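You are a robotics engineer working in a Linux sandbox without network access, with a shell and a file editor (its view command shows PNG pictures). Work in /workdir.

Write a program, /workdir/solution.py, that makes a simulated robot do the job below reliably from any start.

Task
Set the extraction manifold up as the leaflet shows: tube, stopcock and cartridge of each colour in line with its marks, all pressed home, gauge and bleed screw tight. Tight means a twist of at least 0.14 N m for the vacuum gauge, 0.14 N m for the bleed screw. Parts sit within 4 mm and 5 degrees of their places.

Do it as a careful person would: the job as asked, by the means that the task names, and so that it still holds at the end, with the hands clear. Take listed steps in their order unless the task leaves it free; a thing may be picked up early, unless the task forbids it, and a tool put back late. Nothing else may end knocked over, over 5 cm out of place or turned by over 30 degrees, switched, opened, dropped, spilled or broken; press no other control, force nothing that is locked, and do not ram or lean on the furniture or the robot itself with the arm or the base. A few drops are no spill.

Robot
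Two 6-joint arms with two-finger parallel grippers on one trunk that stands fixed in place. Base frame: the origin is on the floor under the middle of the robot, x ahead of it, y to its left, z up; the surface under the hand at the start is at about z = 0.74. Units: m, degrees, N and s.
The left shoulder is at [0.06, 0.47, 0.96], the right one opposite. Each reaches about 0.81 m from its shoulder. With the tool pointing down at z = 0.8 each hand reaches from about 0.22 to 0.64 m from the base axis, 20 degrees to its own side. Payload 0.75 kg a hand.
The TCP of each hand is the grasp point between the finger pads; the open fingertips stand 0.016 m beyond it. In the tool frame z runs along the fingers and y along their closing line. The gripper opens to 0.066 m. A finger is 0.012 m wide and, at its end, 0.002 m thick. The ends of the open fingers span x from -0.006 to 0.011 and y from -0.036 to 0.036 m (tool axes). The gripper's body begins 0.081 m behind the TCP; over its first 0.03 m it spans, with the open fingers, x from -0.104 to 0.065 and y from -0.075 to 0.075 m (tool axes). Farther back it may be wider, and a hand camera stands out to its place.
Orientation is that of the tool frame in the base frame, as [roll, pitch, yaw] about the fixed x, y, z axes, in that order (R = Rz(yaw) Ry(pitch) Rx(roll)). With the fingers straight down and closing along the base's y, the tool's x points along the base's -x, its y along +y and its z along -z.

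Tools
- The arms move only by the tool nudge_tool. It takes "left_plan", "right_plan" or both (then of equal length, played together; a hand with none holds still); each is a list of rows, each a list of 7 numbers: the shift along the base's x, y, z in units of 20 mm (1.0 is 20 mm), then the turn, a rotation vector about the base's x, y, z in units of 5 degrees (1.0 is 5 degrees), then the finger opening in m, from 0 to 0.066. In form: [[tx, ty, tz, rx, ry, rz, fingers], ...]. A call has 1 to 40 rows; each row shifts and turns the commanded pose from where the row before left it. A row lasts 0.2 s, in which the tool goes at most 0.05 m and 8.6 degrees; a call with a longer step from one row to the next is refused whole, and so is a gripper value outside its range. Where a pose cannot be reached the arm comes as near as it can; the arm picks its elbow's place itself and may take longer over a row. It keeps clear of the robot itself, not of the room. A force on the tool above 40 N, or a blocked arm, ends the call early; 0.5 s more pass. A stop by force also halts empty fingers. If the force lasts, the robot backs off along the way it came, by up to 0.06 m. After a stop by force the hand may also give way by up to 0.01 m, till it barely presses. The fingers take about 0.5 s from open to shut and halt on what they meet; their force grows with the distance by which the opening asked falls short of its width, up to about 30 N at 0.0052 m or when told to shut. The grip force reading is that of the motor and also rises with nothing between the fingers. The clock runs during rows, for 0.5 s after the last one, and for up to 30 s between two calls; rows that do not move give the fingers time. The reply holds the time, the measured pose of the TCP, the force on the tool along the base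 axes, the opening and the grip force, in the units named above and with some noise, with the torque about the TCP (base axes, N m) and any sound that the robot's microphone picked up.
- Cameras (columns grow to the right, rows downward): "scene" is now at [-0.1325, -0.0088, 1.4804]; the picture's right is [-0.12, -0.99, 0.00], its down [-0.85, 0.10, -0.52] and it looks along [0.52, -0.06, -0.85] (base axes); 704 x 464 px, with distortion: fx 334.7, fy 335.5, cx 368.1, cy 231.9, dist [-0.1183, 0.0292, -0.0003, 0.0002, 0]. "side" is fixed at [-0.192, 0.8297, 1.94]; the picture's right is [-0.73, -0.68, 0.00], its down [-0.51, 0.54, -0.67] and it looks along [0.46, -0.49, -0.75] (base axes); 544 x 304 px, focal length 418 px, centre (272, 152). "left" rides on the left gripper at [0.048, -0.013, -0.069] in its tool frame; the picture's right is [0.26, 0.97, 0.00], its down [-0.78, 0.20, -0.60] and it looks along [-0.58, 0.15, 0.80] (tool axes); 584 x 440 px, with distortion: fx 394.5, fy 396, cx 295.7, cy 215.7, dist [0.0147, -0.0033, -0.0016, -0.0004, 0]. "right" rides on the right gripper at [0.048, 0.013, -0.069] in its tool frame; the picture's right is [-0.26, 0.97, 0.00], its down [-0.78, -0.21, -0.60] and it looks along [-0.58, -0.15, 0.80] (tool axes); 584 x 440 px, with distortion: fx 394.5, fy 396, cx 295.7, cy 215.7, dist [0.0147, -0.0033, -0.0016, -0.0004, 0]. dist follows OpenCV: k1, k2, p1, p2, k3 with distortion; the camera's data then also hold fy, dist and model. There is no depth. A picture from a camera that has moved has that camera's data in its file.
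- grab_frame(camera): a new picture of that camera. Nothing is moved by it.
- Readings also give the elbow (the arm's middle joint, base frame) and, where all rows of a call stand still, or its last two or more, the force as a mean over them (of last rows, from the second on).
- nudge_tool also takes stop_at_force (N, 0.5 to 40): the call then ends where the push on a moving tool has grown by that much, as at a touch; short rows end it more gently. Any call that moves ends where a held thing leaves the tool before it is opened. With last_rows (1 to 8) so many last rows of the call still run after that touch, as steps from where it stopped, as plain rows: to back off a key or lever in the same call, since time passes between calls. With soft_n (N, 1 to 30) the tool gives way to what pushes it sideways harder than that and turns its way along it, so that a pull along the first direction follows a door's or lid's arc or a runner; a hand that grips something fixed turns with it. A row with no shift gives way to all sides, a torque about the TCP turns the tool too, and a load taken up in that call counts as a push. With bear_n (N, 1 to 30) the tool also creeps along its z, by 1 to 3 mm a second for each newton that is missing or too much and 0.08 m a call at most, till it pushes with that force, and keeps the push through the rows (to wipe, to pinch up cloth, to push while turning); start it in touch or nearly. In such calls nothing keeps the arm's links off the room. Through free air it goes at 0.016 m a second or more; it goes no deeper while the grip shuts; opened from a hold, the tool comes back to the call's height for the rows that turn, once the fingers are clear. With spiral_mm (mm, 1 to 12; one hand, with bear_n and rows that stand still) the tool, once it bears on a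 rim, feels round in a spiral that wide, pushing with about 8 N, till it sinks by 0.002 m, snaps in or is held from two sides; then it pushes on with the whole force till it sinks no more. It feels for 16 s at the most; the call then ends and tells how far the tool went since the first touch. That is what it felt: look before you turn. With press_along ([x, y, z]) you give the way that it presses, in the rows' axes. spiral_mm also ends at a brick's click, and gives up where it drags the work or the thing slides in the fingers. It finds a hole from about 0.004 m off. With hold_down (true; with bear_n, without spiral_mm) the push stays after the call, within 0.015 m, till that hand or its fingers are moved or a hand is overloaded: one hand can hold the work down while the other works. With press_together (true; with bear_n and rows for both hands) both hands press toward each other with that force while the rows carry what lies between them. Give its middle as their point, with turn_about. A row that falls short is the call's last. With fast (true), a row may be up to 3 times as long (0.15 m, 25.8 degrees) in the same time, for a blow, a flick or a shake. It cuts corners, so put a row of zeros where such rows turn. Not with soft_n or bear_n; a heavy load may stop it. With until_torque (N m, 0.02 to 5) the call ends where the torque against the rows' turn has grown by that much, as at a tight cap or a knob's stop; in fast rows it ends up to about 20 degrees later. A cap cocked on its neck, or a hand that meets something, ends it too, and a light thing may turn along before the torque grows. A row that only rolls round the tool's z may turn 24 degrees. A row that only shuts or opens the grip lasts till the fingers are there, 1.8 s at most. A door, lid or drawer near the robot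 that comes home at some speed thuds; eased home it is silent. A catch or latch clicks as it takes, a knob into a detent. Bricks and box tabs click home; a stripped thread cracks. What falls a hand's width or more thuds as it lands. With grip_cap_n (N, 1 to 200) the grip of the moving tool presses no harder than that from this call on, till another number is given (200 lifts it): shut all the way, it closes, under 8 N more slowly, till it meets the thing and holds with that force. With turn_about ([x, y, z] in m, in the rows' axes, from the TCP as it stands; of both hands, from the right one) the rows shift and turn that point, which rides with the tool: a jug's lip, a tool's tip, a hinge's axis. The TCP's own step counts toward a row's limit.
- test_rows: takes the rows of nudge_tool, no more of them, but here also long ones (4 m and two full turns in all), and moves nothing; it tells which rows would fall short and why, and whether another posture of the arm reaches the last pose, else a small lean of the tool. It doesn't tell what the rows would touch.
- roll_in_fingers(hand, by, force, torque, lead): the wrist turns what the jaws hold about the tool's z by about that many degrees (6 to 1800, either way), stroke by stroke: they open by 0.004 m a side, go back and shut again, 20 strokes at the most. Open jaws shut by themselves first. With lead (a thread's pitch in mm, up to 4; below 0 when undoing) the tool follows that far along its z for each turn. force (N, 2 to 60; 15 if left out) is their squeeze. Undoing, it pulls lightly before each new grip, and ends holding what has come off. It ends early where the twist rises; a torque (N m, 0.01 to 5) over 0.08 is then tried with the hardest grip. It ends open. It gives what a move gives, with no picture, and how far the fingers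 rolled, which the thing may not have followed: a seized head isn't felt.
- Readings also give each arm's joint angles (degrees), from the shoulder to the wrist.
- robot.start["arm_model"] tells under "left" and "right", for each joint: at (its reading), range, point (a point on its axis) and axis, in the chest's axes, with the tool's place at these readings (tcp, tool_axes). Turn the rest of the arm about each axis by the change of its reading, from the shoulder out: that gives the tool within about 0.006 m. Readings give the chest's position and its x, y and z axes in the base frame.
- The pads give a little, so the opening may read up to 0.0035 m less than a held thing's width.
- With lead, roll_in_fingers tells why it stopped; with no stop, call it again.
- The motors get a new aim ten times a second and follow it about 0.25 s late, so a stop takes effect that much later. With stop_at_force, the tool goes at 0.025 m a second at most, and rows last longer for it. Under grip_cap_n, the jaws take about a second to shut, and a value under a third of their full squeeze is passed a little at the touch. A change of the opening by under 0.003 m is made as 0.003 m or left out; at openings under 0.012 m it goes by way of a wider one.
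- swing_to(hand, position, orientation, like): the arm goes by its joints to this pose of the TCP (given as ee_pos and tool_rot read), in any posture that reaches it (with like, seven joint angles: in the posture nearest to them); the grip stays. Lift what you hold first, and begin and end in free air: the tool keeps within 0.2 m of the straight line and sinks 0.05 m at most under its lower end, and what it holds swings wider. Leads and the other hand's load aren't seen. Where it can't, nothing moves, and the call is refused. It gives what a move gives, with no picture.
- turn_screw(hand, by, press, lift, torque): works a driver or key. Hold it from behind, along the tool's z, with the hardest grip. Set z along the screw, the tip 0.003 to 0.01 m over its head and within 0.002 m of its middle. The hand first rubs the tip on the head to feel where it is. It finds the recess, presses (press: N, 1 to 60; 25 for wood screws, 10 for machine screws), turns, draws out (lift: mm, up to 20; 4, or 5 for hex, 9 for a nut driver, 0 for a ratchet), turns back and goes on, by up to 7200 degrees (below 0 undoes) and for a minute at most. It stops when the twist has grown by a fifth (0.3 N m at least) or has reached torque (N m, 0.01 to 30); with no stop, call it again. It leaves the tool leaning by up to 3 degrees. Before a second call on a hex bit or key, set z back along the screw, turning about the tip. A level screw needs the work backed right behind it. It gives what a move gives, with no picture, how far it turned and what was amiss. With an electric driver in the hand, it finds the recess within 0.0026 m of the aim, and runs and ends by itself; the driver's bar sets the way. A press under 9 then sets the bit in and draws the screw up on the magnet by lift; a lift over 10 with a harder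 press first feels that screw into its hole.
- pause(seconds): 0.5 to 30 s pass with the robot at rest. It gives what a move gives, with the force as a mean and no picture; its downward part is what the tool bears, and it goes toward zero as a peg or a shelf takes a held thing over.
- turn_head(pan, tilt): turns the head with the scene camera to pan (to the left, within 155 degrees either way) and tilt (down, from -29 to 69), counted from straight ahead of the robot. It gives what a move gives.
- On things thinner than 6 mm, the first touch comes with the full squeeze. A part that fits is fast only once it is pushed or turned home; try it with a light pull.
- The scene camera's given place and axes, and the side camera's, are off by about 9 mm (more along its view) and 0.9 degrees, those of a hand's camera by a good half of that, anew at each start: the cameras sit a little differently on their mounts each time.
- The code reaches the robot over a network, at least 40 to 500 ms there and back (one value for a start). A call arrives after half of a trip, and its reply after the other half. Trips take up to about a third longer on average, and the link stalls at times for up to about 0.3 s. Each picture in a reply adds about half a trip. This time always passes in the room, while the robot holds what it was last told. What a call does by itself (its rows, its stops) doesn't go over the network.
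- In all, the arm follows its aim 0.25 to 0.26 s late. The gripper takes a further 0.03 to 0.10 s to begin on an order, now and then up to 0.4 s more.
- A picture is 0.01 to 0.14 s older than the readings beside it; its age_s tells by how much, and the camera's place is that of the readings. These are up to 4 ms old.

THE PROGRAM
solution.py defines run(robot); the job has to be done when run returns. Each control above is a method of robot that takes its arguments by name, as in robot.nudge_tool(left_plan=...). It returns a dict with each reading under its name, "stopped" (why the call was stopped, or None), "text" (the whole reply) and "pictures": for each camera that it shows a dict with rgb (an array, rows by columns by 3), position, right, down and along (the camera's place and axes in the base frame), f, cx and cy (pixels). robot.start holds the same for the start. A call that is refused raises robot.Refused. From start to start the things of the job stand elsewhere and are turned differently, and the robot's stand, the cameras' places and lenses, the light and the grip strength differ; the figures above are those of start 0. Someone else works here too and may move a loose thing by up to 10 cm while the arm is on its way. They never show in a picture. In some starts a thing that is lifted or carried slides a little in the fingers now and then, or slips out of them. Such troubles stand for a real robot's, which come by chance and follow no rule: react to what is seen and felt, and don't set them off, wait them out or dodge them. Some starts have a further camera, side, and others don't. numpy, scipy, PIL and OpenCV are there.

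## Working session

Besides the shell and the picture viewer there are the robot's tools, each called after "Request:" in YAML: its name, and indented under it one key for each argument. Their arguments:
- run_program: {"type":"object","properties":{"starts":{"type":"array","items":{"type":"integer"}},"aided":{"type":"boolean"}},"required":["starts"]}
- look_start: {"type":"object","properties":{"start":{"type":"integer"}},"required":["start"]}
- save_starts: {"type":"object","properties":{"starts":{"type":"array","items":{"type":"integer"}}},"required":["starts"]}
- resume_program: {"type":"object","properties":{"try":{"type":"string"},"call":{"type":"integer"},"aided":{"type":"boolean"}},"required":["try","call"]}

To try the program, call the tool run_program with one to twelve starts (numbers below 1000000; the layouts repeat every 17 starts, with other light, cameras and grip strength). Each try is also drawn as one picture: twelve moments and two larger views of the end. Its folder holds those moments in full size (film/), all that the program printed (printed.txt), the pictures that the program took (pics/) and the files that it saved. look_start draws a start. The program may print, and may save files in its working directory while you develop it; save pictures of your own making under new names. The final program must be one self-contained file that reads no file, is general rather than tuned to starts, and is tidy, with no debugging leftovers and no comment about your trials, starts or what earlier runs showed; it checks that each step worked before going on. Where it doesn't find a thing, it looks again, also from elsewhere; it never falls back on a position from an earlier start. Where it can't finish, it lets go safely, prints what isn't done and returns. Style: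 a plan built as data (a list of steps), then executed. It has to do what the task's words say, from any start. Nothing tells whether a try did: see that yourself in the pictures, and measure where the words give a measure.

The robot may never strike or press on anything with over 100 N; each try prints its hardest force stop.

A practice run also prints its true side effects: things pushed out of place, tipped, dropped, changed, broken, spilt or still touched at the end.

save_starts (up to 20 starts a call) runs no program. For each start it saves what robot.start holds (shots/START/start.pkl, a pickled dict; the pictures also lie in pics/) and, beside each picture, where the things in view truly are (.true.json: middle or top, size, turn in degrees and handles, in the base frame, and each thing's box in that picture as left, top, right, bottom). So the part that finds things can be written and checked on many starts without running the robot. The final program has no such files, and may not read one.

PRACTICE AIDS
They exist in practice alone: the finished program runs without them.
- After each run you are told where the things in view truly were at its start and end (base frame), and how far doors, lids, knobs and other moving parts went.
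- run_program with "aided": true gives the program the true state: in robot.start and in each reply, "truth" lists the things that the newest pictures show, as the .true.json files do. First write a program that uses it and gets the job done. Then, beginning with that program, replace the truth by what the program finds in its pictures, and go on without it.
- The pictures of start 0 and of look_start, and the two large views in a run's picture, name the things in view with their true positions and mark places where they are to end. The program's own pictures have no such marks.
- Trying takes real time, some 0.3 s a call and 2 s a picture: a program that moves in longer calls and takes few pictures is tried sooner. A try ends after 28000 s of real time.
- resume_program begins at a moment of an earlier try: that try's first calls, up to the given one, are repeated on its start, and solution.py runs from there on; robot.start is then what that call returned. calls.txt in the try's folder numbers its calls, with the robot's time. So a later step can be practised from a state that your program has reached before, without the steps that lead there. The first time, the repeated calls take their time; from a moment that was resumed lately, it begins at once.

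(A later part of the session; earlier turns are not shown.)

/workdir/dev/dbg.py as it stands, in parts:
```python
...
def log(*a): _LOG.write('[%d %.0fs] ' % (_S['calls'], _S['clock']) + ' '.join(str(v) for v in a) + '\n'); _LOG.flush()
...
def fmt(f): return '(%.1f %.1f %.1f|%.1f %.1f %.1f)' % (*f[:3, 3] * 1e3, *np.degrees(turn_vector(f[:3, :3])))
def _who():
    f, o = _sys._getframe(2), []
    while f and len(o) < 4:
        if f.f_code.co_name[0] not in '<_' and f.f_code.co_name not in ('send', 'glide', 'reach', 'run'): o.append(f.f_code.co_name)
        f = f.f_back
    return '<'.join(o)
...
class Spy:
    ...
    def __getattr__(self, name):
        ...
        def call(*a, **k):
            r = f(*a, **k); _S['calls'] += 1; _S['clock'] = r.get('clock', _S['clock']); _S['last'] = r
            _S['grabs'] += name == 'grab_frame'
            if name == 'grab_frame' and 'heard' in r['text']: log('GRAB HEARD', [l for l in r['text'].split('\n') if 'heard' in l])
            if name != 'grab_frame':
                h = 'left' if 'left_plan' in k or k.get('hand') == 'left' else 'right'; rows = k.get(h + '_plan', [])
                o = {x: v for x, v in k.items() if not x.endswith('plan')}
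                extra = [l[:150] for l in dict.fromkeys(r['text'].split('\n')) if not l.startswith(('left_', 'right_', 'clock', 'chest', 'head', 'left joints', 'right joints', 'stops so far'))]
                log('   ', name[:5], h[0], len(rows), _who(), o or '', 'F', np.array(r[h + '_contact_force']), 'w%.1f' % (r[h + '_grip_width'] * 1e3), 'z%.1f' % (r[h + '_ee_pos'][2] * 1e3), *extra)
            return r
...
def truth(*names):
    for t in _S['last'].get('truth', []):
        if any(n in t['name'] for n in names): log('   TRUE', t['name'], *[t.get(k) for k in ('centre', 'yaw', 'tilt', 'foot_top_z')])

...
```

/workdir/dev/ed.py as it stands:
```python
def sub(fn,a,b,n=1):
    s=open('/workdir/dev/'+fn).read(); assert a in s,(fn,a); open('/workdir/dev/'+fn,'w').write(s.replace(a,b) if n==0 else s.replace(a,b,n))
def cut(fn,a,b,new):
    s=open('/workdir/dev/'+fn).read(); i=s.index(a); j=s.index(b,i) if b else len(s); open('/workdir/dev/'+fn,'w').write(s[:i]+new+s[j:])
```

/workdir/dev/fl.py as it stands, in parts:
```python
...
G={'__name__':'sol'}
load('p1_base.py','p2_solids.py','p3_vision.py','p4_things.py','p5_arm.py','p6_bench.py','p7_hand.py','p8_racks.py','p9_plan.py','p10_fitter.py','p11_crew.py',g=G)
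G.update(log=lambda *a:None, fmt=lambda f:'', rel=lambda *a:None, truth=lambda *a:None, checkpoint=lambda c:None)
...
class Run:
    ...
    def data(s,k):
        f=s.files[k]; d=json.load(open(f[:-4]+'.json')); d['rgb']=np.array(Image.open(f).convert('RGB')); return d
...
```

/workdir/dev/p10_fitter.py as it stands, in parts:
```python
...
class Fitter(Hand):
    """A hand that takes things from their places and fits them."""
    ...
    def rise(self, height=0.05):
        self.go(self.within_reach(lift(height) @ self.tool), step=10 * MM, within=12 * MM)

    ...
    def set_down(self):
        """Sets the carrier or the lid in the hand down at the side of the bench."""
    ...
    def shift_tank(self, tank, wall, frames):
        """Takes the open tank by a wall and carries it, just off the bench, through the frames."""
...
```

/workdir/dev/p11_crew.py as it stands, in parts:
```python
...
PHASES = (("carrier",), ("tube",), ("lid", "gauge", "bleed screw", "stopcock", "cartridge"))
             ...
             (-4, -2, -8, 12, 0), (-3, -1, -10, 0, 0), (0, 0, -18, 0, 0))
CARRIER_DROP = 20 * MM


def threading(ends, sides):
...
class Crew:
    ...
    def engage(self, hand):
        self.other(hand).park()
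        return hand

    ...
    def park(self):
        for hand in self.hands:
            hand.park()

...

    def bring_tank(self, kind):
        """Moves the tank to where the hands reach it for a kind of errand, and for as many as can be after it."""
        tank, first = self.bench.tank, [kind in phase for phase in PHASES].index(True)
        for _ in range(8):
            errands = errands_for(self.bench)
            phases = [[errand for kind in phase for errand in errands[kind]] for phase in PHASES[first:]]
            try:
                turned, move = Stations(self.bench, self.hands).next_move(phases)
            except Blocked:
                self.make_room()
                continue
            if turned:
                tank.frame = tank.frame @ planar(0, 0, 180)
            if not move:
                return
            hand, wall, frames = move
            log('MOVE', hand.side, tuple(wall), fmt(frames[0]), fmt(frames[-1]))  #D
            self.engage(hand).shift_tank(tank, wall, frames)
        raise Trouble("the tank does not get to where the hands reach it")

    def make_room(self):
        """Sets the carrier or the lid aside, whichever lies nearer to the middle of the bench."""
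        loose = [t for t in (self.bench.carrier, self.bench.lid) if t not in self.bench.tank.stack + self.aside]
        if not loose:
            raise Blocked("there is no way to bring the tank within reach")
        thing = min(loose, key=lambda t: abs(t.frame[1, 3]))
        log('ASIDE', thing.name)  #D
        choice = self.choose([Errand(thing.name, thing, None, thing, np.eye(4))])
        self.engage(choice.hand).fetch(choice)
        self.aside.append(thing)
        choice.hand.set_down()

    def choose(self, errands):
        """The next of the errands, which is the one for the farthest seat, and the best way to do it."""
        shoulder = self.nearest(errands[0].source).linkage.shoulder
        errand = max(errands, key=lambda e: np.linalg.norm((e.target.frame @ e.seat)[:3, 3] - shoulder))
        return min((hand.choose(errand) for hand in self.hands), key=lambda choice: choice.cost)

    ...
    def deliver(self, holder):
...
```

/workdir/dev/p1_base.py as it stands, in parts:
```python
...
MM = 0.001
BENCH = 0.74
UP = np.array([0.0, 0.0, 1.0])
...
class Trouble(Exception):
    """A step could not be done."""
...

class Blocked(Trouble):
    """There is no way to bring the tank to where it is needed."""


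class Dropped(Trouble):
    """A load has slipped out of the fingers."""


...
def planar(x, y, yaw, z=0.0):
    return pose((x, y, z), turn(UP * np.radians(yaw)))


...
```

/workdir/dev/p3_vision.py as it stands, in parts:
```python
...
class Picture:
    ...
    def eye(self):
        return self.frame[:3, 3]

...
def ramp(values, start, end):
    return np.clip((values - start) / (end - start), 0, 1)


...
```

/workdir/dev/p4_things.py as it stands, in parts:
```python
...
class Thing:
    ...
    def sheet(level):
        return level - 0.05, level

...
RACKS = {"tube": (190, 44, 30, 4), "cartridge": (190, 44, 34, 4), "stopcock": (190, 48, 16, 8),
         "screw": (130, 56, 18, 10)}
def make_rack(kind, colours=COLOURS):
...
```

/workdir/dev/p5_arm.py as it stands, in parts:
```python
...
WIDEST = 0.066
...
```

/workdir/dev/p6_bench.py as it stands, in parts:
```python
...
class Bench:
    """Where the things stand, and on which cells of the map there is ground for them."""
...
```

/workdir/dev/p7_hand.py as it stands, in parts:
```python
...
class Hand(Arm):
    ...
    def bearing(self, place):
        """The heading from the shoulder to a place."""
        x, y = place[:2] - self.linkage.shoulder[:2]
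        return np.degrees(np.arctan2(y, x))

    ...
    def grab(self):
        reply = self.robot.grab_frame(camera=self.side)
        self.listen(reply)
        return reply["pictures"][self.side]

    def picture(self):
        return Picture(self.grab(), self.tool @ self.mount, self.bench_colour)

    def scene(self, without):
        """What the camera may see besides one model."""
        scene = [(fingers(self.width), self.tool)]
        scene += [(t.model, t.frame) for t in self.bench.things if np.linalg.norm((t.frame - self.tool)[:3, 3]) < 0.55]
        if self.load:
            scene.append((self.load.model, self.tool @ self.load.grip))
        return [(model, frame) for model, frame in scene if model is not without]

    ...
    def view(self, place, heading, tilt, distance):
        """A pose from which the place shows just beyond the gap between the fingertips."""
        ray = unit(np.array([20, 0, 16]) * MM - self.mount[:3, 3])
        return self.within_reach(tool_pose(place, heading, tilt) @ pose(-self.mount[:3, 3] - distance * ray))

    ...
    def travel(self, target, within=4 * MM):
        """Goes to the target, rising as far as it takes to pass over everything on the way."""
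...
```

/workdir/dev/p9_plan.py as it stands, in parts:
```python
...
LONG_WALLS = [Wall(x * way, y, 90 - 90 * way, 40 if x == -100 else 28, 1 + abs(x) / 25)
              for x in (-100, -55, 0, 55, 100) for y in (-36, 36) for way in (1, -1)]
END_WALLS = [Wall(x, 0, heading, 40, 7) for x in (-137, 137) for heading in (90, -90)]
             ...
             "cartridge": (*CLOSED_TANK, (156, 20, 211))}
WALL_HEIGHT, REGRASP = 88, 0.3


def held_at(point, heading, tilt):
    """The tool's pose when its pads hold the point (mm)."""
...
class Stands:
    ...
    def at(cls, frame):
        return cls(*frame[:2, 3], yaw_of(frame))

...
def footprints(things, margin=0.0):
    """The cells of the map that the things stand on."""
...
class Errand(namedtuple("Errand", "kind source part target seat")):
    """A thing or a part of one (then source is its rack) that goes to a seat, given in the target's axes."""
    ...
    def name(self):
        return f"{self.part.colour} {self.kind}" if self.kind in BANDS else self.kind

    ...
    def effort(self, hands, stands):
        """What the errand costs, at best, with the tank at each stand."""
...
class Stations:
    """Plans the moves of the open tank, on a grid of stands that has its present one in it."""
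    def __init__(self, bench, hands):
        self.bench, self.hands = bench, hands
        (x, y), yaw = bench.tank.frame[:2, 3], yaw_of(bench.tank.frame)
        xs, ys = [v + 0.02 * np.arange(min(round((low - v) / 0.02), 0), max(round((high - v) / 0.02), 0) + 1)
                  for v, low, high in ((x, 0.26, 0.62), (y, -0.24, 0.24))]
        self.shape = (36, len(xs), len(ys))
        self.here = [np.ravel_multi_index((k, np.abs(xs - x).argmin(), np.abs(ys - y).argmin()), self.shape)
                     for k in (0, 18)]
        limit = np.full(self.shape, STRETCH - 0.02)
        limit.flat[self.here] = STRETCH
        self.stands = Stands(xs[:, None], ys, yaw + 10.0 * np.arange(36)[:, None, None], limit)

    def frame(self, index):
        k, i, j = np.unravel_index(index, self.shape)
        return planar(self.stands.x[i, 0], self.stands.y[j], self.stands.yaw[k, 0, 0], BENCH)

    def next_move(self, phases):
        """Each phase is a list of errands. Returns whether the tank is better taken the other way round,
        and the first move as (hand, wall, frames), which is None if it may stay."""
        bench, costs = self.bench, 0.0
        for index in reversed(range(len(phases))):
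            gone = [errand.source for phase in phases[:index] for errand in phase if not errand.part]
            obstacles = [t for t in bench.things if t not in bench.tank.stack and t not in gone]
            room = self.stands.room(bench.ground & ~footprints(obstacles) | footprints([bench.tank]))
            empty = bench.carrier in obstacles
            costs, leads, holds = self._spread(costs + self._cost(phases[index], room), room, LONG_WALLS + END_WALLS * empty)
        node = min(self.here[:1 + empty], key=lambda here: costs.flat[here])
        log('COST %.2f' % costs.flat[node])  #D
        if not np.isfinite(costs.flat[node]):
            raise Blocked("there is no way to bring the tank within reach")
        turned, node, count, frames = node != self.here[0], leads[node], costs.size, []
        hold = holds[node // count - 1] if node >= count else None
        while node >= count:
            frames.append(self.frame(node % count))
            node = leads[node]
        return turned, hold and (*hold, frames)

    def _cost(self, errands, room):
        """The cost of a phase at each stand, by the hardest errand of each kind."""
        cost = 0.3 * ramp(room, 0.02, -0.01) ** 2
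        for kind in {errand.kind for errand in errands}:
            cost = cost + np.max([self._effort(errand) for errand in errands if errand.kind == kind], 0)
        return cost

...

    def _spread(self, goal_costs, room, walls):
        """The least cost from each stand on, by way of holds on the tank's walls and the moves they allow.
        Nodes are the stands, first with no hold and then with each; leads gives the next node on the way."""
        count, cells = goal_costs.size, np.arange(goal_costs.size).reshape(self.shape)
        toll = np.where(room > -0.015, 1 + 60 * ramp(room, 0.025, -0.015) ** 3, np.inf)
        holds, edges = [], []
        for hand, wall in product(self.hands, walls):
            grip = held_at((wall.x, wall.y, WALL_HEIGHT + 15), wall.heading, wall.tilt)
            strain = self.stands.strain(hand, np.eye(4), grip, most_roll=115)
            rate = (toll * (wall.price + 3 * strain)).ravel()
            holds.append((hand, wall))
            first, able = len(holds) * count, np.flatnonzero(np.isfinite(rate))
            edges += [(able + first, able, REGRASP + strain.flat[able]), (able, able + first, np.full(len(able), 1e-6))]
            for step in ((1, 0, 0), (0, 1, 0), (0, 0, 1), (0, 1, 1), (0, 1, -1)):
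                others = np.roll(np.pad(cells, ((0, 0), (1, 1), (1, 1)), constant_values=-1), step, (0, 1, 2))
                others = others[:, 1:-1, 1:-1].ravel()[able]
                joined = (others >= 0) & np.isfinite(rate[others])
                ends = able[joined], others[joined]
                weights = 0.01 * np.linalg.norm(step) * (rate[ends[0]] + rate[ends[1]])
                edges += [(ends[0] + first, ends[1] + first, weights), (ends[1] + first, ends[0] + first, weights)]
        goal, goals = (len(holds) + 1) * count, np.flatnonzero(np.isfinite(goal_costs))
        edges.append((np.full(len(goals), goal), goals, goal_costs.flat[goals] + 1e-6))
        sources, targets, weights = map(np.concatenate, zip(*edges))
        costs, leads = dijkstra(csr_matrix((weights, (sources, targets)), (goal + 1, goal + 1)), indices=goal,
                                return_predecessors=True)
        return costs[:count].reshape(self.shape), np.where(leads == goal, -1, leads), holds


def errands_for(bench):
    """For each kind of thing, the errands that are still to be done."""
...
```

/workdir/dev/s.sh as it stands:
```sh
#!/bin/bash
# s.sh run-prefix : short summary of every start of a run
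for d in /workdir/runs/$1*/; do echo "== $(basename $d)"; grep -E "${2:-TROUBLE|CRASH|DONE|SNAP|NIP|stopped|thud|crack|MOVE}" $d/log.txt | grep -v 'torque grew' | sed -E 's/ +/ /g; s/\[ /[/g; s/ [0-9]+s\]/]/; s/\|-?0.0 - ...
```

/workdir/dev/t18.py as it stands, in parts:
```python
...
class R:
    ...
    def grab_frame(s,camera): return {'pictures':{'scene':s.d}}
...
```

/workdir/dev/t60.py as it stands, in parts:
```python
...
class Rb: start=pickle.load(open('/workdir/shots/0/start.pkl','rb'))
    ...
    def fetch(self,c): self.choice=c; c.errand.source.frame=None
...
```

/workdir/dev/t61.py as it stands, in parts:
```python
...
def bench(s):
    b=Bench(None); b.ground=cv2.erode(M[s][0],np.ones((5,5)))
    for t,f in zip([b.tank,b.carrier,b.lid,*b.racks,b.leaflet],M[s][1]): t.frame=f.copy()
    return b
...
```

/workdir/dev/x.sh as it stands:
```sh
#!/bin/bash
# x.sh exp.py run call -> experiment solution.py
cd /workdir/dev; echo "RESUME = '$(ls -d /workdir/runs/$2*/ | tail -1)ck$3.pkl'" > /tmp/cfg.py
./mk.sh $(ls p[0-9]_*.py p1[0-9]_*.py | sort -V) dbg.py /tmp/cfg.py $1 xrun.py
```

View /tmp/a.png

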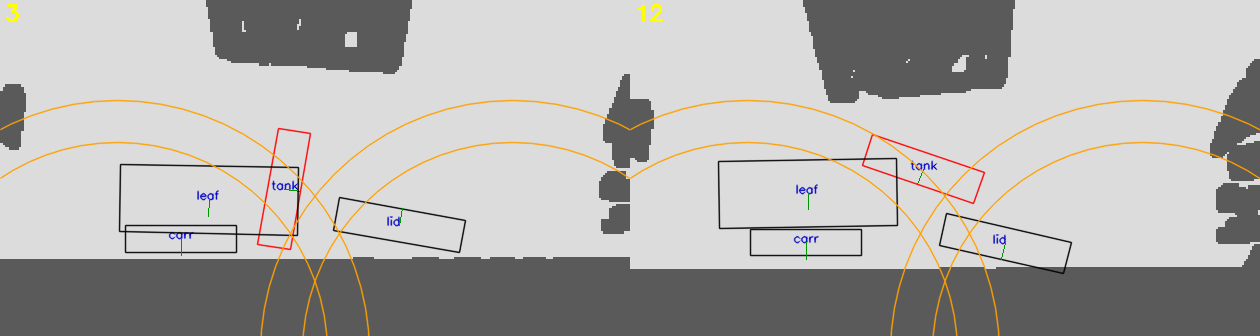

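```bash
cd /workdir/dev; cat > /tmp/e.py <<'E'
from ed import *
sub('t61.py',"b=Bench(None); ","b=Bench(None); b.racks=[make_rack(k) for k in RACKS]; ")
cut('p9_plan.py','    def next_move(self','    def _cost(self','''    def next_move(self, phases, aside=None):
        """The first move of the best plan for phases, which are lists of errands, with one thing out of the way."""
        bench, costs = self.bench, 0.0
        for index in reversed(range(len(phases))):
            gone = [aside] + [errand.source for phase in phases[:index] for errand in phase if not errand.part]
            obstacles = [t for t in bench.things if t not in bench.tank.stack + gone]
            room = self.stands.room(bench.ground & ~footprints(obstacles) | footprints([bench.tank]))
            empty = bench.carrier not in bench.tank.stack + gone[1:]
            costs = costs + 0.3 * ramp(room, 0.02, -0.01) ** 2 + self._cost(phases[index])
            costs, leads, holds = self._spread(costs, room, LONG_WALLS + END_WALLS * empty)
        here = min(self.here[:1 + empty], key=lambda node: costs.flat[node])
        log('COST %.2f' % costs.flat[here])  #D
        node, count, frames = leads[here], costs.size, []
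        hand, wall = holds[node // count - 1] if node >= count else (None, None)
        while node >= count:
            frames.append(self.frame(node % count))
            node = leads[node]
        return Move(costs.flat[here], here != self.here[0], hand, wall, frames)

''')
cut('p9_plan.py','    def _cost(self','    def _spread','''    def _cost(self, errands):
        """The cost of a phase at each stand, by the hardest errand of each kind."""
        for errand in errands:
            if errand.name not in self.efforts:
                self.efforts[errand.name] = np.broadcast_to(errand.effort(self.hands, self.stands), self.shape)
        return sum(np.max([self.efforts[errand.name] for errand in errands if errand.kind == kind], 0)
                   for kind in {errand.kind for errand in errands})

''')
sub('p9_plan.py','''        self.bench, self.hands = bench, hands
        (x, y), yaw''','''        self.bench, self.hands, self.efforts = bench, hands, {}
        (x, y), yaw''')
sub('p9_plan.py','''WALL_HEIGHT, REGRASP = 88, 0.3
''','''WALL_HEIGHT, REGRASP = 88, 0.3
# What a plan costs, whether it takes the tank the other way round, and its first move, if it has one.
Move = namedtuple("Move", "cost turned hand wall frames")
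''')
cut('p11_crew.py','    def bring_tank','    def choose(self','''    def bring_tank(self, kind):
        """Moves the tank to where the hands reach it for a kind of errand, and for as many as can be after it.
        The carrier or the lid is set aside if it is badly in the way."""
        bench, tank, first = self.bench, self.bench.tank, [kind in phase for phase in PHASES].index(True)
        for _ in range(8):
            errands, stations = errands_for(bench), Stations(bench, self.hands)
            phases = [[errand for kind in phase for errand in errands[kind]] for phase in PHASES[first:]]
            move = stations.next_move(phases)
            loose = [t for t in (bench.carrier, bench.lid) if t not in tank.stack + self.aside]
            if loose and move.cost > CRAMPED:
                cost, _, thing = min((stations.next_move(phases, t).cost, abs(t.frame[1, 3]), t) for t in loose)
                if cost <= move.cost - 1:
                    self.set_aside(thing)
                    continue
            if not np.isfinite(move.cost):
                raise Trouble("there is no way to bring the tank within reach")
            if move.turned:
                tank.frame = tank.frame @ planar(0, 0, 180)
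            if not move.hand:
                return
            log('MOVE', move.hand.side, tuple(move.wall), fmt(move.frames[0]), fmt(move.frames[-1]))  #D
            self.engage(move.hand).shift_tank(tank, move.wall, move.frames)
        raise Trouble("the tank does not get to where the hands reach it")

    def set_aside(self, thing):
        log('ASIDE', thing.name)  #D
        choice = self.choose([Errand(thing.name, thing, None, thing, np.eye(4))])
        self.engage(choice.hand).fetch(choice)
        self.aside.append(thing)
        choice.hand.set_down()

''')
sub('p11_crew.py','CARRIER_DROP = 20 * MM\n','CARRIER_DROP = 20 * MM\nCRAMPED = 2.5\n')
cut('p1_base.py','class Blocked','class Dropped','')
E
PYTHONPATH=. python /tmp/e.py;  (time python t60.py 0 1 3 7 ) > /tmp/o1 2>&1 & python t60.py 0 8 12 13 > /tmp/o2 2>&1; wait; cat /tmp/o1 /tmp/o2; python t61.py 3 12
```

```text
1 <inf> <3.43> <inf> ASIDE <3.40> <3.40> l100/0 <2.49> r156/-30 <1.94> <1.90> <1.83> r60/0 <1.43> gaug[0.22 10mm 0.905 t40] stop[0.20 6mm 0.931 t28] cart[0.76 -1mm 0.948 t49]
3 <9.96> <9.96> <1.66> ASIDE <1.66> <1.57> l28/50 <1.17> <1.15> r128/50 <0.60> lid[0.20 99mm 0.882 t0]
7 <2.32> l45/0 <1.94> carr[0.31 99mm 0.942 t24] <1.59> l122/-30 <1.02> tube[0.27 3mm 0.952 t24] <0.86> stop[0.29 4mm 0.948 t20] cart[0.21 4mm 0.913 t35]

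real	0m26.192s
user	0m25.893s
sys	0m0.211s
8 <inf> <inf> <2.71> ASIDE <2.68> <2.04> l72/0 <2.01> l82/-30 <1.62> carr[0.45 99mm 0.955 t24] <1.21> tube[0.42 3mm 0.963 t24] <0.98> l144/10 <0.51> cart[0.38 3mm 0.936 t42]
12 <6.20> <6.13> <1.10> ASIDE <1.10> l197/20 <0.60> <0.50> <0.37>
13 <2.58> <2.58> <2.50> l80/-70 <1.91> <1.74> tube[0.22 3mm 0.945 t24] <1.54> lid[0.31 99mm 0.925 t30] gaug[0.30 10mm 0.911 t40] stop[0.51 6mm 0.941 t35] cart[0.25 4mm 0.907 t35]
```

View /tmp/a.png

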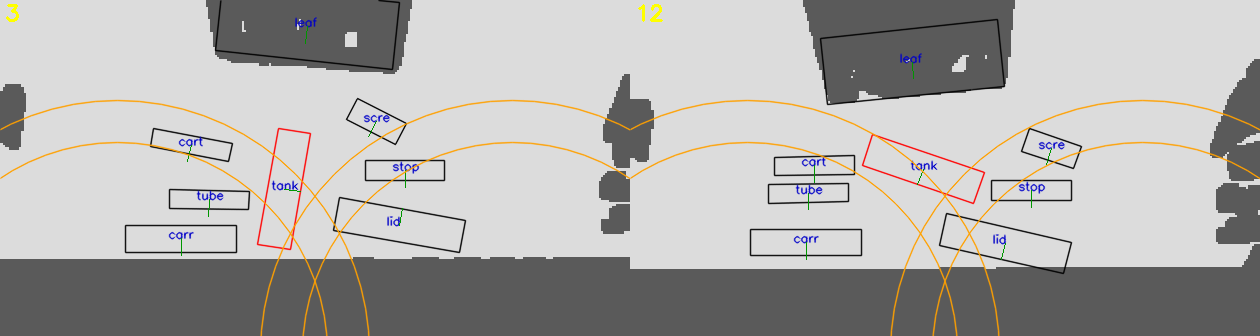

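```bash
cd /workdir/dev; for s in 35 40 43 45 47; do echo == $s; grep -B4 -A8 'TROUBLE Dropped\|TROUBLE Trouble the tank' /workdir/runs/036_start$s/log.txt | grep -v 'miss\|fit p' | sed -E 's/ +/ /g' | cut -c1-260 | head -9; done; grep -h 'left the\|slip' /workdir/runs/036_start35/log.txt | cut -c1-250
```

```text
== 35
== 40
[61 157s] nudge l 8 go<rise<fetch<fit F [-1.4 -1.1 -8.6] w37.2 z845.4
[63 161s] nudge l 27 go<travel<put_in_tank<deliver F [-1.3 0.7 -0.3] w0.0 z927.3 heard: thud stopped in row 13 (left hand): the held thing left the tool; the commanded pose is now the measured one
[63 161s] TROUBLE Dropped the carrier has slipped out of the fingers @ send:1619<glide:878<_glide:2228<go:919<travel:1240<put_in_tank:2126<deliver:2104<fit:2094
[63 161s] TRUE manifold tank [0.376, -0.025, 0.787] -86.0 0 [0.74, 0.835]
[63 161s] AT (329.4 212.3 932.3|115.7 113.6 -24.7) 'clock: 160.9\nleft_ee_pos: [0.3258, 0.2186, 0.9273]\nleft_tool_rot: [-179.0, 20.8, 86.5]\nleft_contact_force: [-1.3, 0.7, -0.3]\nleft_torque: [-0.11, -0.07, 0.01]\nleft_grip_width: 0.0\nleft_finger_force: 24.
[63 161s] CK 63 step 2
[64 161s] TRUE tube carrier [0.317, 0.25, 0.782] -87.0 0 [0.74, 0.824]
[65 164s] pause r 0 {'seconds': 2} F [-2.1 0. -0.9] w66.0 z1031.7
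[66 164s] TRUE tube carrier [0.317, 0.25, 0.782] -87.0 0 [0.74, 0.824]
== 43
[227 420s] nudge r 8 go<rise<fetch<fit F [-1.1 1.1 -9.9] w25.8 z845.4
[229 425s] nudge r 21 go<travel<put_in_tank<deliver F [3.4 6.6 1.9] w0.0 z926.0 stopped in row 18 (right hand): the held thing left the tool; the commanded pose is now the measured one
[229 425s] TROUBLE Dropped the lid has slipped out of the fingers @ send:1619<glide:878<_glide:2228<go:919<travel:1240<put_in_tank:2126<deliver:2104<fit:2094
[229 425s] TRUE manifold tank [0.296, -0.006, 0.787] -82.0 0 [0.74, 0.835]
[229 425s] AT (293.5 -22.5 927.2|133.8 -119.6 -0.0) 'clock: 424.8\nleft_ee_pos: [0.2973, 0.4736, 1.0341]\nleft_tool_rot: [177.7, 1.9, 177.9]\nleft_contact_force: [2.2, -0.3, 2.7]\nleft_torque: [-0.03, 0.27, -0.02]\nleft_grip_width: 0.0249\nleft_finger_force: 0
[229 425s] CK 229 step 6
[230 425s] TRUE manifold lid [0.283, -0.072, 0.832] -84.0 0 [0.807, 0.857]
[231 428s] pause r 0 {'seconds': 2} F [2.8 4.4 1.5] w0.0 z925.6
[232 428s] TRUE manifold lid [0.283, -0.072, 0.832] -84.0 0 [0.807, 0.857]
== 45
[365 856s] nudge r 1 grip<close_on<fetch<fit F [ 0.5 -0.7 2.1] w24.6 z783.0
[366 859s] nudge r 8 go<rise<fetch<fit F [4.8 3. 1.2] w0.0 z832.4 stopped in row 8 (right hand): the held thing left the tool; the commanded pose is now the measured one
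[366 859s] TROUBLE Dropped the bleed screw has slipped out of the fingers @ send:1619<glide:878<_glide:2228<go:919<rise:1679<fetch:1703<fit:2093<screw_in:2148
[366 859s] TRUE manifold tank [0.376, -0.01, 0.787] 93.0 0 [0.74, 0.835]
[366 859s] AT (560.2 -143.5 831.6|-48.8 152.6 8.3) 'clock: 858.7\nleft_ee_pos: [0.2964, 0.468, 1.0345]\nleft_tool_rot: [-178.7, 1.1, 178.7]\nleft_contact_force: [-1.1, -0.4, -0.4]\nleft_torque: [-0.02, -0.1, -0.03]\nleft_grip_width: 0.0546\nleft_finger_force: 
[366 859s] CK 366 step 8
[368 862s] pause r 0 {'seconds': 2} F [2.8 1.1 0.2] w0.0 z832.0
== 47
[194 396s] nudge l 1 grip<close_on<fetch<fit F [ 4.3 -1.2 8.7] w14.5 z814.4
[195 398s] nudge l 8 go<rise<fetch<fit F [-2.8 1.5 -1.1] w0.0 z854.5 stopped in row 6 (left hand): the held thing left the tool; the commanded pose is now the measured one
[195 398s] TROUBLE Dropped the red tube has slipped out of the fingers @ send:1619<glide:878<_glide:2228<go:919<rise:1679<fetch:1703<fit:2093
[195 398s] TRUE manifold tank [0.327, 0.008, 0.787] -91.0 0 [0.74, 0.835]
[195 398s] AT (476.6 255.0 854.4|48.0 173.3 -0.0) 'clock: 398.2\nleft_ee_pos: [0.4766, 0.2637, 0.8545]\nleft_tool_rot: [179.2, -0.9, 149.5]\nleft_contact_force: [-2.8, 1.5, -1.1]\nleft_torque: [-0.15, -0.22, -0.02]\nleft_grip_width: 0.0\nleft_finger_force: 21.
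[195 398s] CK 195 step 4
[196 398s] TRUE red collection tube [0.472, 0.263, 0.782] -99.0 0 [0.744, 0.819]
[197 401s] pause r 0 {'seconds': 2} F [-0.2 0.2 0.3] w66.0 z1026.8
[198 401s] TRUE red collection tube [0.472, 0.263, 0.781] -99.0 0 [0.744, 0.819]
[81 238s]     nudge r 39 shift_tank<bring_tank  F [-7.  -6.5 -1. ] w0.0 z850.8 stopped in row 37 (right hand): the held thing left the tool; the commanded pose is now the measured one
```

```bash
cd /workdir/dev; cat > /tmp/e.py <<'E'
from ed import *
sub('dbg.py','''            r = f(*a, **k); _S['calls'] += 1;''','''            plan = next((x for x in k if x.endswith('_plan')), None); left = _S.get('drop')
            if plan and left is not None and plan[:-5] == _S['dropper'] and k[plan][0][6] == 0:
                rows = k[plan]; _S['drop'] -= len(rows)
                if _S['drop'] < 0:
                    _S['drop'] = None; wide = min(_S['last'][plan[:-5] + '_grip_width'] + 0.012, 0.066)
                    f(**{plan: rows[:left] + [[*w[:6], wide] for w in rows[left:left + 2]][:40 - left]}); _S['calls'] += 1
                    r = dict(f(**{plan: [[0.0] * 7]}), stopped='forced drop'); _S['calls'] += 1; _S['last'] = r; log('FORCED DROP')
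                    return r
            r = f(*a, **k); _S['calls'] += 1;''')
open('dbg.py','a').write('''DROPS = {}
_close0 = Fitter.close_on
def _close(self, name, width):
    _close0(self, name, width); todo = DROPS.get(name)
    if todo and 'tighten' not in _who() + _sys._getframe(1).f_code.co_name: _S['drop'], _S['dropper'] = todo.pop(0), self.side
Fitter.close_on = _close
_let0 = Fitter.let_go
def _let(self, *a, **k): _S['drop'] = None; _let0(self, *a, **k)
Fitter.let_go = _let
''')
E
PYTHONPATH=. python /tmp/e.py; cat > e60.py <<'E'
def experiment(crew):
    rng = np.random.default_rng(_S['calls']); b = crew.bench
    kinds = ['tube'] if b.lid not in b.tank.stack else ['gauge', 'bleed screw', 'stopcock', 'cartridge']
    for kind in kinds:
        while errands_for(b)[kind]:
            c = crew.choose(errands_for(b)[kind]); h = crew.engage(c.hand); n = c.errand.name.replace(' tube', ' collection')
            DROPS[c.errand.name] = [int(rng.integers(5, 34))]; log('=====', n, DROPS[c.errand.name])
            try: h.fetch(c); crew.deliver(h); continue
            except Dropped: pass
            h.load = h.choice = None; at = h.tool; log('AT', fmt(at)); h.grab(); truth(n)
            h.opening = WIDEST; h.rise(); h.park(); crew.robot.grab_frame(camera='scene'); truth(n)
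            T = [t for t in _S['last']['truth'] if n in t['name']]
            place = np.array(T[0]['centre']) if T else at[:3, 3] * (1, 1, 0) + UP * BENCH
            for swing in (-40, 40):
                h.travel(h.view(place, h.bearing(place) + swing, 5, 0.26), within=10 * MM); p = h.picture(); truth(n)
                _REC.append(dict(n=-1, k=_S['grabs'] - 1, frame=p.frame, bench=p.bench, part=c.errand.part, truth=_S['last']['truth'], tool=h.tool, side=h.side, scene=h.scene(None), at=at))
E
grep -h '^\[[0-9]* [0-9]*s\] CK' /workdir/runs/036_start34/log.txt | awk '{printf "%s:%s ",$4,$6}'; echo; grep -h '^\[[0-9]* [0-9]*s\] CK' /workdir/runs/036_start41/log.txt | awk '{printf "%s:%s ",$4,$6}'
```

```text
0:0 37:1 49:2 49:2 78:2 78:3 78:4 78:4 108:4 137:4 162:4 190:4 219:4 219:5 219:6 219:6 252:6 252:7 252:7 282:7 332:8 332:8 365:8 448:9 448:9 516:9 582:9 612:9 639:9 664:9 664:10 664:10 704:10 730:10 769:10 801:10 833:10 833:11 
0:0 37:1 50:2 50:2 76:2 76:3 89:4 89:4 122:4 148:4 172:4 200:4 229:4 229:5 229:6 229:6 266:6 266:7 266:7 294:7 343:8 343:8 371:8 454:9 454:9 495:9 521:9 548:9 573:9 597:9 597:10 597:10 627:10 661:10 714:10 746:10 771:10 771:11 
```

```bash
cd /workdir/dev; ./x.sh e60.py 036_start41 266
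```

```text
(no output)
```

Request:
resume_program:
  try: "036_start41"
  call: 266
  aided: true

```text
start 41: the program ran to its end; ended at 585 s after 10 calls; force stops 0; side effects: wj gauge is still touched; picture: runs/038_start41/film.png
truly, at the start (base frame, m): manifold tank middle [0.515, -0.019, 0.787], turned -50.0 degrees; tube carrier middle [0.38, 0.275, 0.782], turned 88.0 degrees; manifold lid middle [0.403, -0.314, 0.765], turned -91.0 degrees; red collection tube middle [0.505, 0.198, 0.781], turned -88.0 degrees; yellow collection tube middle [0.5, 0.309, 0.781], turned -88.0 degrees; green collection tube middle [0.506, 0.161, 0.781], turned -88.0 degrees; blue collection tube middle [0.502, 0.272, 0.781], turned -88.0 degrees; purple collection tube middle [0.503, 0.235, 0.781], turned -88.0 degrees; red stopcock middle [0.499, -0.349, 0.766], turned -103.0 degrees; red cartridge middle [0.61, 0.294, 0.781], turned -65.0 degrees; yellow stopcock middle [0.491, -0.385, 0.766], turned -103.0 degrees; yellow cartridge middle [0.656, 0.193, 0.781], turned -65.0 degrees; green stopcock middle [0.515, -0.277, 0.766], turned -103.0 degrees; green cartridge middle [0.625, 0.26, 0.781], turned -65.0 degrees; blue stopcock middle [0.483, -0.422, 0.766], turned -103.0 degrees; blue cartridge middle [0.594, 0.328, 0.781], turned -65.0 degrees
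truly, at the end (base frame, m): manifold tank middle [0.374, -0.012, 0.787], turned -84.0 degrees; tube carrier middle [0.375, -0.014, 0.788], turned -84.0 degrees; manifold lid middle [0.375, -0.018, 0.832], turned -84.0 degrees; red collection tube middle [0.367, 0.054, 0.787], turned -146.0 degrees; yellow collection tube middle [0.372, 0.02, 0.787], turned -144.0 degrees; green collection tube middle [0.375, -0.014, 0.787], turned -128.0 degrees; blue collection tube middle [0.38, -0.048, 0.788], turned -172.0 degrees; purple collection tube middle [0.384, -0.081, 0.788], turned -154.0 degrees; red stopcock middle [0.499, -0.349, 0.766], turned -103.0 degrees; red cartridge middle [0.61, 0.294, 0.781], turned -65.0 degrees; yellow stopcock middle [0.491, -0.385, 0.766], turned -103.0 degrees; yellow cartridge middle [0.656, 0.193, 0.781], turned -65.0 degrees; green stopcock middle [0.515, -0.277, 0.766], turned -103.0 degrees; green cartridge middle [0.625, 0.26, 0.781], turned -65.0 degrees; blue stopcock middle [0.483, -0.422, 0.766], turned -103.0 degrees; blue cartridge middle [0.594, 0.328, 0.781], turned -65.0 degrees
```

```bash
cd /workdir/dev; ./s.sh 038 '=====|AT |TRUE|CRASH|thud' | grep -v ' in lid' | awk '{k=$2$3$4$5} k!=p{print} {p=k}' | cut -c1-150; ./x.sh e60.py 036_start34 78
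```

```text
== 038_start41
[267] ===== gauge [16]
[276] CRASH **k); e = self.tool[:3, 3] - t[-1][:3, 3]
```

Request:
resume_program:
  try: "036_start34"
  call: 78
  aided: true

```text
start 34: the program ran to its end; ended at 204 s after 10 calls; force stops 0; side effects: wj tube purple is still touched; picture: runs/039_start34/film.png
truly, at the start (base frame, m): manifold tank middle [0.427, -0.066, 0.787], turned -105.0 degrees; tube carrier middle [0.434, 0.249, 0.782], turned -80.0 degrees; manifold lid middle [0.406, -0.397, 0.765], turned -91.0 degrees; red collection tube middle [0.573, 0.169, 0.781], turned -76.0 degrees; yellow collection tube middle [0.547, 0.277, 0.781], turned -76.0 degrees; green collection tube middle [0.582, 0.133, 0.781], turned -76.0 degrees; blue collection tube middle [0.556, 0.241, 0.781], turned -76.0 degrees; purple collection tube middle [0.565, 0.205, 0.781], turned -76.0 degrees; red stopcock middle [0.56, -0.278, 0.766], turned -90.0 degrees; red cartridge middle [0.666, 0.257, 0.781], turned -86.0 degrees; yellow stopcock middle [0.561, -0.315, 0.766], turned -90.0 degrees; yellow cartridge middle [0.673, 0.146, 0.781], turned -86.0 degrees; green stopcock middle [0.56, -0.204, 0.766], turned -90.0 degrees; green cartridge middle [0.668, 0.22, 0.781], turned -86.0 degrees; blue stopcock middle [0.561, -0.352, 0.766], turned -90.0 degrees; blue cartridge middle [0.664, 0.293, 0.781], turned -86.0 degrees
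truly, at the end (base frame, m): manifold tank middle [0.366, -0.033, 0.787], turned -95.0 degrees; tube carrier middle [0.366, -0.032, 0.788], turned -94.0 degrees; manifold lid middle [0.406, -0.397, 0.765], turned -91.0 degrees; red collection tube middle [0.573, 0.169, 0.781], turned -76.0 degrees; yellow collection tube middle [0.547, 0.277, 0.781], turned -76.0 degrees; green collection tube middle [0.582, 0.133, 0.781], turned -76.0 degrees; blue collection tube middle [0.556, 0.241, 0.781], turned -76.0 degrees; purple collection tube middle [0.565, 0.205, 0.828], turned -75.0 degrees; red stopcock middle [0.56, -0.278, 0.766], turned -90.0 degrees; red cartridge middle [0.666, 0.257, 0.781], turned -86.0 degrees; yellow stopcock middle [0.561, -0.315, 0.766], turned -90.0 degrees; yellow cartridge middle [0.673, 0.146, 0.781], turned -86.0 degrees; green stopcock middle [0.56, -0.204, 0.766], turned -90.0 degrees; green cartridge middle [0.668, 0.22, 0.781], turned -86.0 degrees; blue stopcock middle [0.561, -0.352, 0.766], turned -90.0 degrees; blue cartridge middle [0.664, 0.293, 0.781], turned -86.0 degrees
```

```bash
cd /workdir/dev; ./s.sh 039 '=====|AT |TRUE|CRASH|thud' | grep -v ' in carr' | awk '{k=$2$3$4$5} k!=p{print} {p=k}' | cut -c1-150
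```

```text
== 039_start34
[79] ===== purple collection [26]
[88] CRASH **k); e = self.tool[:3, 3] - t[-1][:3, 3]
```

```bash
cd /workdir/dev; tail -12 /workdir/runs/039_start34/log.txt | cut -c1-200; head -20 /workdir/runs/039_start34/calls.txt | cut -c1-100 | tail -3
```

```text
  File "solution.py", line 881, in glide
    stopped = self.send(aims + aims[-1:], **options)
  File "solution.py", line 1641, in send
    stopped = super().send(aims, **options)
  File "solution.py", line 862, in send
    reply = self.note(self.robot.nudge_tool(**{self.side + "_plan": rows[first:first + 40]}, **options))
                      ~~~~~~~~~~~~~~~~~~~~~^^^^^^^^^^^^^^^^^^^^^^^^^^^^^^^^^^^^^^^^^^^^^^^^^^^^^^^^^^^^
  File "solution.py", line 2257, in call
    _S['drop'] = None; wide = min(_S['last'][plan[:-5] + '_grip_width'] + 0.012, 0.066)
                                  ~~~~~~~~~~^^^^^^^^^^^^^^^^^^^^^^^^^^^
KeyError: 'left_grip_width'

18 45.1 s grab_frame
19 51.1 s nudge_tool
20 51.1 s grab_frame
```

```bash
cd /workdir/dev; sed -i "s/wide = min(_S\['last'\]\[plan\[:-5\] + '_grip_width'\] + 0.012, 0.066)/wide = min(_S['held'] + 0.012, 0.066)/; s/_close0(self, name, width); todo/_close0(self, name, width); _S['held'] = self.width; todo/" dbg.py; ./x.sh e60.py 036_start34 78
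```

```text
(no output)
```

Request:
resume_program:
  try: "036_start34"
  call: 78
  aided: true

```text
start 34: the program ran to its end; ended at 397 s after 117 calls; force stops 0; side effects: none; picture: runs/040_start34/film.png
truly, at the start (base frame, m): manifold tank middle [0.427, -0.066, 0.787], turned -105.0 degrees; tube carrier middle [0.434, 0.249, 0.782], turned -80.0 degrees; manifold lid middle [0.406, -0.397, 0.765], turned -91.0 degrees; red collection tube middle [0.573, 0.169, 0.781], turned -76.0 degrees; yellow collection tube middle [0.547, 0.277, 0.781], turned -76.0 degrees; green collection tube middle [0.582, 0.133, 0.781], turned -76.0 degrees; blue collection tube middle [0.556, 0.241, 0.781], turned -76.0 degrees; purple collection tube middle [0.565, 0.205, 0.781], turned -76.0 degrees; red stopcock middle [0.56, -0.278, 0.766], turned -90.0 degrees; red cartridge middle [0.666, 0.257, 0.781], turned -86.0 degrees; yellow stopcock middle [0.561, -0.315, 0.766], turned -90.0 degrees; yellow cartridge middle [0.673, 0.146, 0.781], turned -86.0 degrees; green stopcock middle [0.56, -0.204, 0.766], turned -90.0 degrees; green cartridge middle [0.668, 0.22, 0.781], turned -86.0 degrees; blue stopcock middle [0.561, -0.352, 0.766], turned -90.0 degrees; blue cartridge middle [0.664, 0.293, 0.781], turned -86.0 degrees
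truly, at the end (base frame, m): manifold tank middle [0.366, -0.033, 0.787], turned -95.0 degrees; tube carrier middle [0.366, -0.032, 0.788], turned -94.0 degrees; manifold lid middle [0.406, -0.397, 0.765], turned -91.0 degrees; red collection tube middle [0.571, 0.17, 0.781], turned -75.0 degrees; yellow collection tube middle [0.317, 0.083, 0.748], turned 179.0 degrees; green collection tube middle [0.579, 0.134, 0.781], turned -53.0 degrees; blue collection tube middle [0.434, 0.139, 0.748], turned -72.0 degrees; purple collection tube middle [0.357, 0.021, 0.819], turned -108.0 degrees; red stopcock middle [0.56, -0.278, 0.766], turned -90.0 degrees; red cartridge middle [0.666, 0.257, 0.781], turned -86.0 degrees; yellow stopcock middle [0.561, -0.315, 0.766], turned -90.0 degrees; yellow cartridge middle [0.673, 0.146, 0.781], turned -86.0 degrees; green stopcock middle [0.56, -0.204, 0.766], turned -90.0 degrees; green cartridge middle [0.668, 0.22, 0.781], turned -86.0 degrees; blue stopcock middle [0.561, -0.352, 0.766], turned -90.0 degrees; blue cartridge middle [0.664, 0.293, 0.781], turned -86.0 degrees
```

```bash
cd /workdir/dev; ./s.sh 040 '=====|AT |TRUE|CRASH|thud' | grep -v ' in carr' | awk '{k=$2$3$4$5} k!=p{print} {p=k}' | cut -c1-150; ./x.sh e60.py 036_start41 266
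```

```text
== 040_start34
[79] ===== purple collection [26]
[91] AT (355.8 -5.4 898.2|118.8 109.9 -24.5)
[92] TRUE purple collection tube [0.357, 0.021, 0.819] -108.0 47 [0.785, 0.853]
[99] ===== blue collection [17]
[113] AT (450.2 127.5 929.4|93.9 128.6 -20.1)
[114] TRUE blue collection tube [0.434, 0.139, 0.748] -72.0 90 [0.739, 0.757]
[121] ===== green collection [10]
[144] AT (558.2 128.2 936.8|59.3 145.4 -12.9)
[145] TRUE green collection tube [0.583, 0.133, 0.781] -52.0 0 [0.744, 0.819]
[152] ===== yellow collection [31]
[165] AT (324.2 28.1 918.0|51.0 164.5 -2.9)
[166] TRUE yellow collection tube [0.317, 0.083, 0.748] 179.0 90 [0.737, 0.759]
[173] ===== red collection [7]
[187] AT (564.9 170.4 855.5|44.7 159.1 -5.7)
[188] TRUE red collection tube [0.571, 0.17, 0.781] -75.0 0 [0.744, 0.819]
```

Request:
resume_program:
  try: "036_start41"
  call: 266
  aided: true

```text
start 41: the program ran to its end; ended at 792 s after 107 calls; force stops 1, the hardest at 40 N; side effects: none; picture: runs/041_start41/film.png
truly, at the start (base frame, m): manifold tank middle [0.515, -0.019, 0.787], turned -50.0 degrees; tube carrier middle [0.38, 0.275, 0.782], turned 88.0 degrees; manifold lid middle [0.403, -0.314, 0.765], turned -91.0 degrees; red collection tube middle [0.505, 0.198, 0.781], turned -88.0 degrees; yellow collection tube middle [0.5, 0.309, 0.781], turned -88.0 degrees; green collection tube middle [0.506, 0.161, 0.781], turned -88.0 degrees; blue collection tube middle [0.502, 0.272, 0.781], turned -88.0 degrees; purple collection tube middle [0.503, 0.235, 0.781], turned -88.0 degrees; red stopcock middle [0.499, -0.349, 0.766], turned -103.0 degrees; red cartridge middle [0.61, 0.294, 0.781], turned -65.0 degrees; yellow stopcock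 middle [0.491, -0.385, 0.766], turned -103.0 degrees; yellow cartridge middle [0.656, 0.193, 0.781], turned -65.0 degrees; green stopcock middle [0.515, -0.277, 0.766], turned -103.0 degrees; green cartridge middle [0.625, 0.26, 0.781], turned -65.0 degrees; blue stopcock middle [0.483, -0.422, 0.766], turned -103.0 degrees; blue cartridge middle [0.594, 0.328, 0.781], turned -65.0 degrees
truly, at the end (base frame, m): manifold tank middle [0.382, -0.013, 0.787], turned -81.0 degrees; tube carrier middle [0.383, -0.014, 0.788], turned -81.0 degrees; manifold lid middle [0.384, -0.017, 0.832], turned -81.0 degrees; yellow collection tube middle [0.378, 0.019, 0.787], turned -142.0 degrees; green collection tube middle [0.383, -0.014, 0.787], turned -124.0 degrees; blue collection tube middle [0.389, -0.048, 0.788], turned -170.0 degrees; purple collection tube middle [0.394, -0.081, 0.787], turned -149.0 degrees; red stopcock middle [0.498, -0.349, 0.766], turned -102.0 degrees; red cartridge middle [0.61, 0.294, 0.781], turned -65.0 degrees; yellow stopcock middle [0.357, -0.224, 0.753], turned -115.0 degrees; yellow cartridge middle [0.656, 0.193, 0.781], turned -65.0 degrees; green stopcock middle [0.167, 0.009, 0.064], turned -112.0 degrees; green cartridge middle [0.625, 0.26, 0.781], turned -65.0 degrees; blue stopcock middle [0.483, -0.422, 0.766], turned -102.0 degrees; blue cartridge middle [0.594, 0.328, 0.781], turned -65.0 degrees; purple stopcock middle [0.506, -0.313, 0.766], turned -102.0 degrees
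```

```bash
cd /workdir/dev; ./s.sh 041 '=====|AT |TRUE|CRASH|thud' | grep -v ' in lid' | awk '{k=$2$3$4$5} k!=p{print} {p=k}' | cut -c1-150
```

```text
== 041_start41
[267] ===== gauge [16]
[278] AT (524.8 -206.0 925.4|-63.7 137.8 16.2)
[286] ===== bleed screw [10]
[297] AT (612.2 -236.9 924.5|-40.1 156.1 7.0)
[305] ===== red stopcock [6]
[316] AT (501.4 -352.7 834.0|-17.0 159.0 3.1)
[317] TRUE red stopcock [0.5, -0.349, 0.766] -102.0 0 [0.748, 0.784]
[324] ===== yellow stopcock [18]
[335] AT (439.3 -246.9 921.4|-28.1 168.2 2.3)
[336] TRUE yellow stopcock [0.357, -0.224, 0.753] -115.0 132 [0.733, 0.773]
[343] ===== green stopcock [28]
[354] AT (345.8 -27.1 921.1|-44.2 165.5 3.3)
[355] TRUE green stopcock [0.167, 0.009, 0.064] -112.0 180 [0.046, 0.082]
[373] CRASH File "solution.py", line 2317, in experiment
```

```bash
cd /workdir/dev; tail -8 /workdir/runs/041_start41/log.txt | cut -c1-160; cat > t68.py <<'E'
from fl import *
ims=[]
for n in sys.argv[1:]:
    R=Run(n); rs=[r for r in R.fits if r['n']==-1]
    for a,b in zip(rs[::2],rs[1::2]):
        s=R.data(a['k']-1)['rgb'][170:400,150:560]
        row=[cv2.resize(s,(588,330))]+[cv2.resize(np.ascontiguousarray(R.data(r['k'])['rgb'][::-1,::-1]),(438,330),interpolation=cv2.INTER_AREA) for r in (a,b)]
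        im=np.hstack(row); cv2.putText(im,str(tuple(a['part'])),(4,16),0,.5,(255,255,0),1); ims.append(im)
sheet(ims,1)
E
python t68.py 041
```

```text
    ~~~~~~~~^^^^^^^^^^^^^^^^^^^^^^^^^^^^^^^^^^^^^^^^^^^^^^^^^^^^^^^^^^^^^^^^^^
  File "solution.py", line 1245, in travel
    self.go(*route, target, within=within, step=40 * MM)
    ~~~~~~~^^^^^^^^^^^^^^^^^^^^^^^^^^^^^^^^^^^^^^^^^^^^^
  File "solution.py", line 924, in go
    raise Trouble(f"the {self.side} arm was stopped: {stopped}")
<run_path>.Trouble: the right arm was stopped: stopped in row 3 (right hand): the force on the tool passed its limit at 40 N (the readings are from after the st
```

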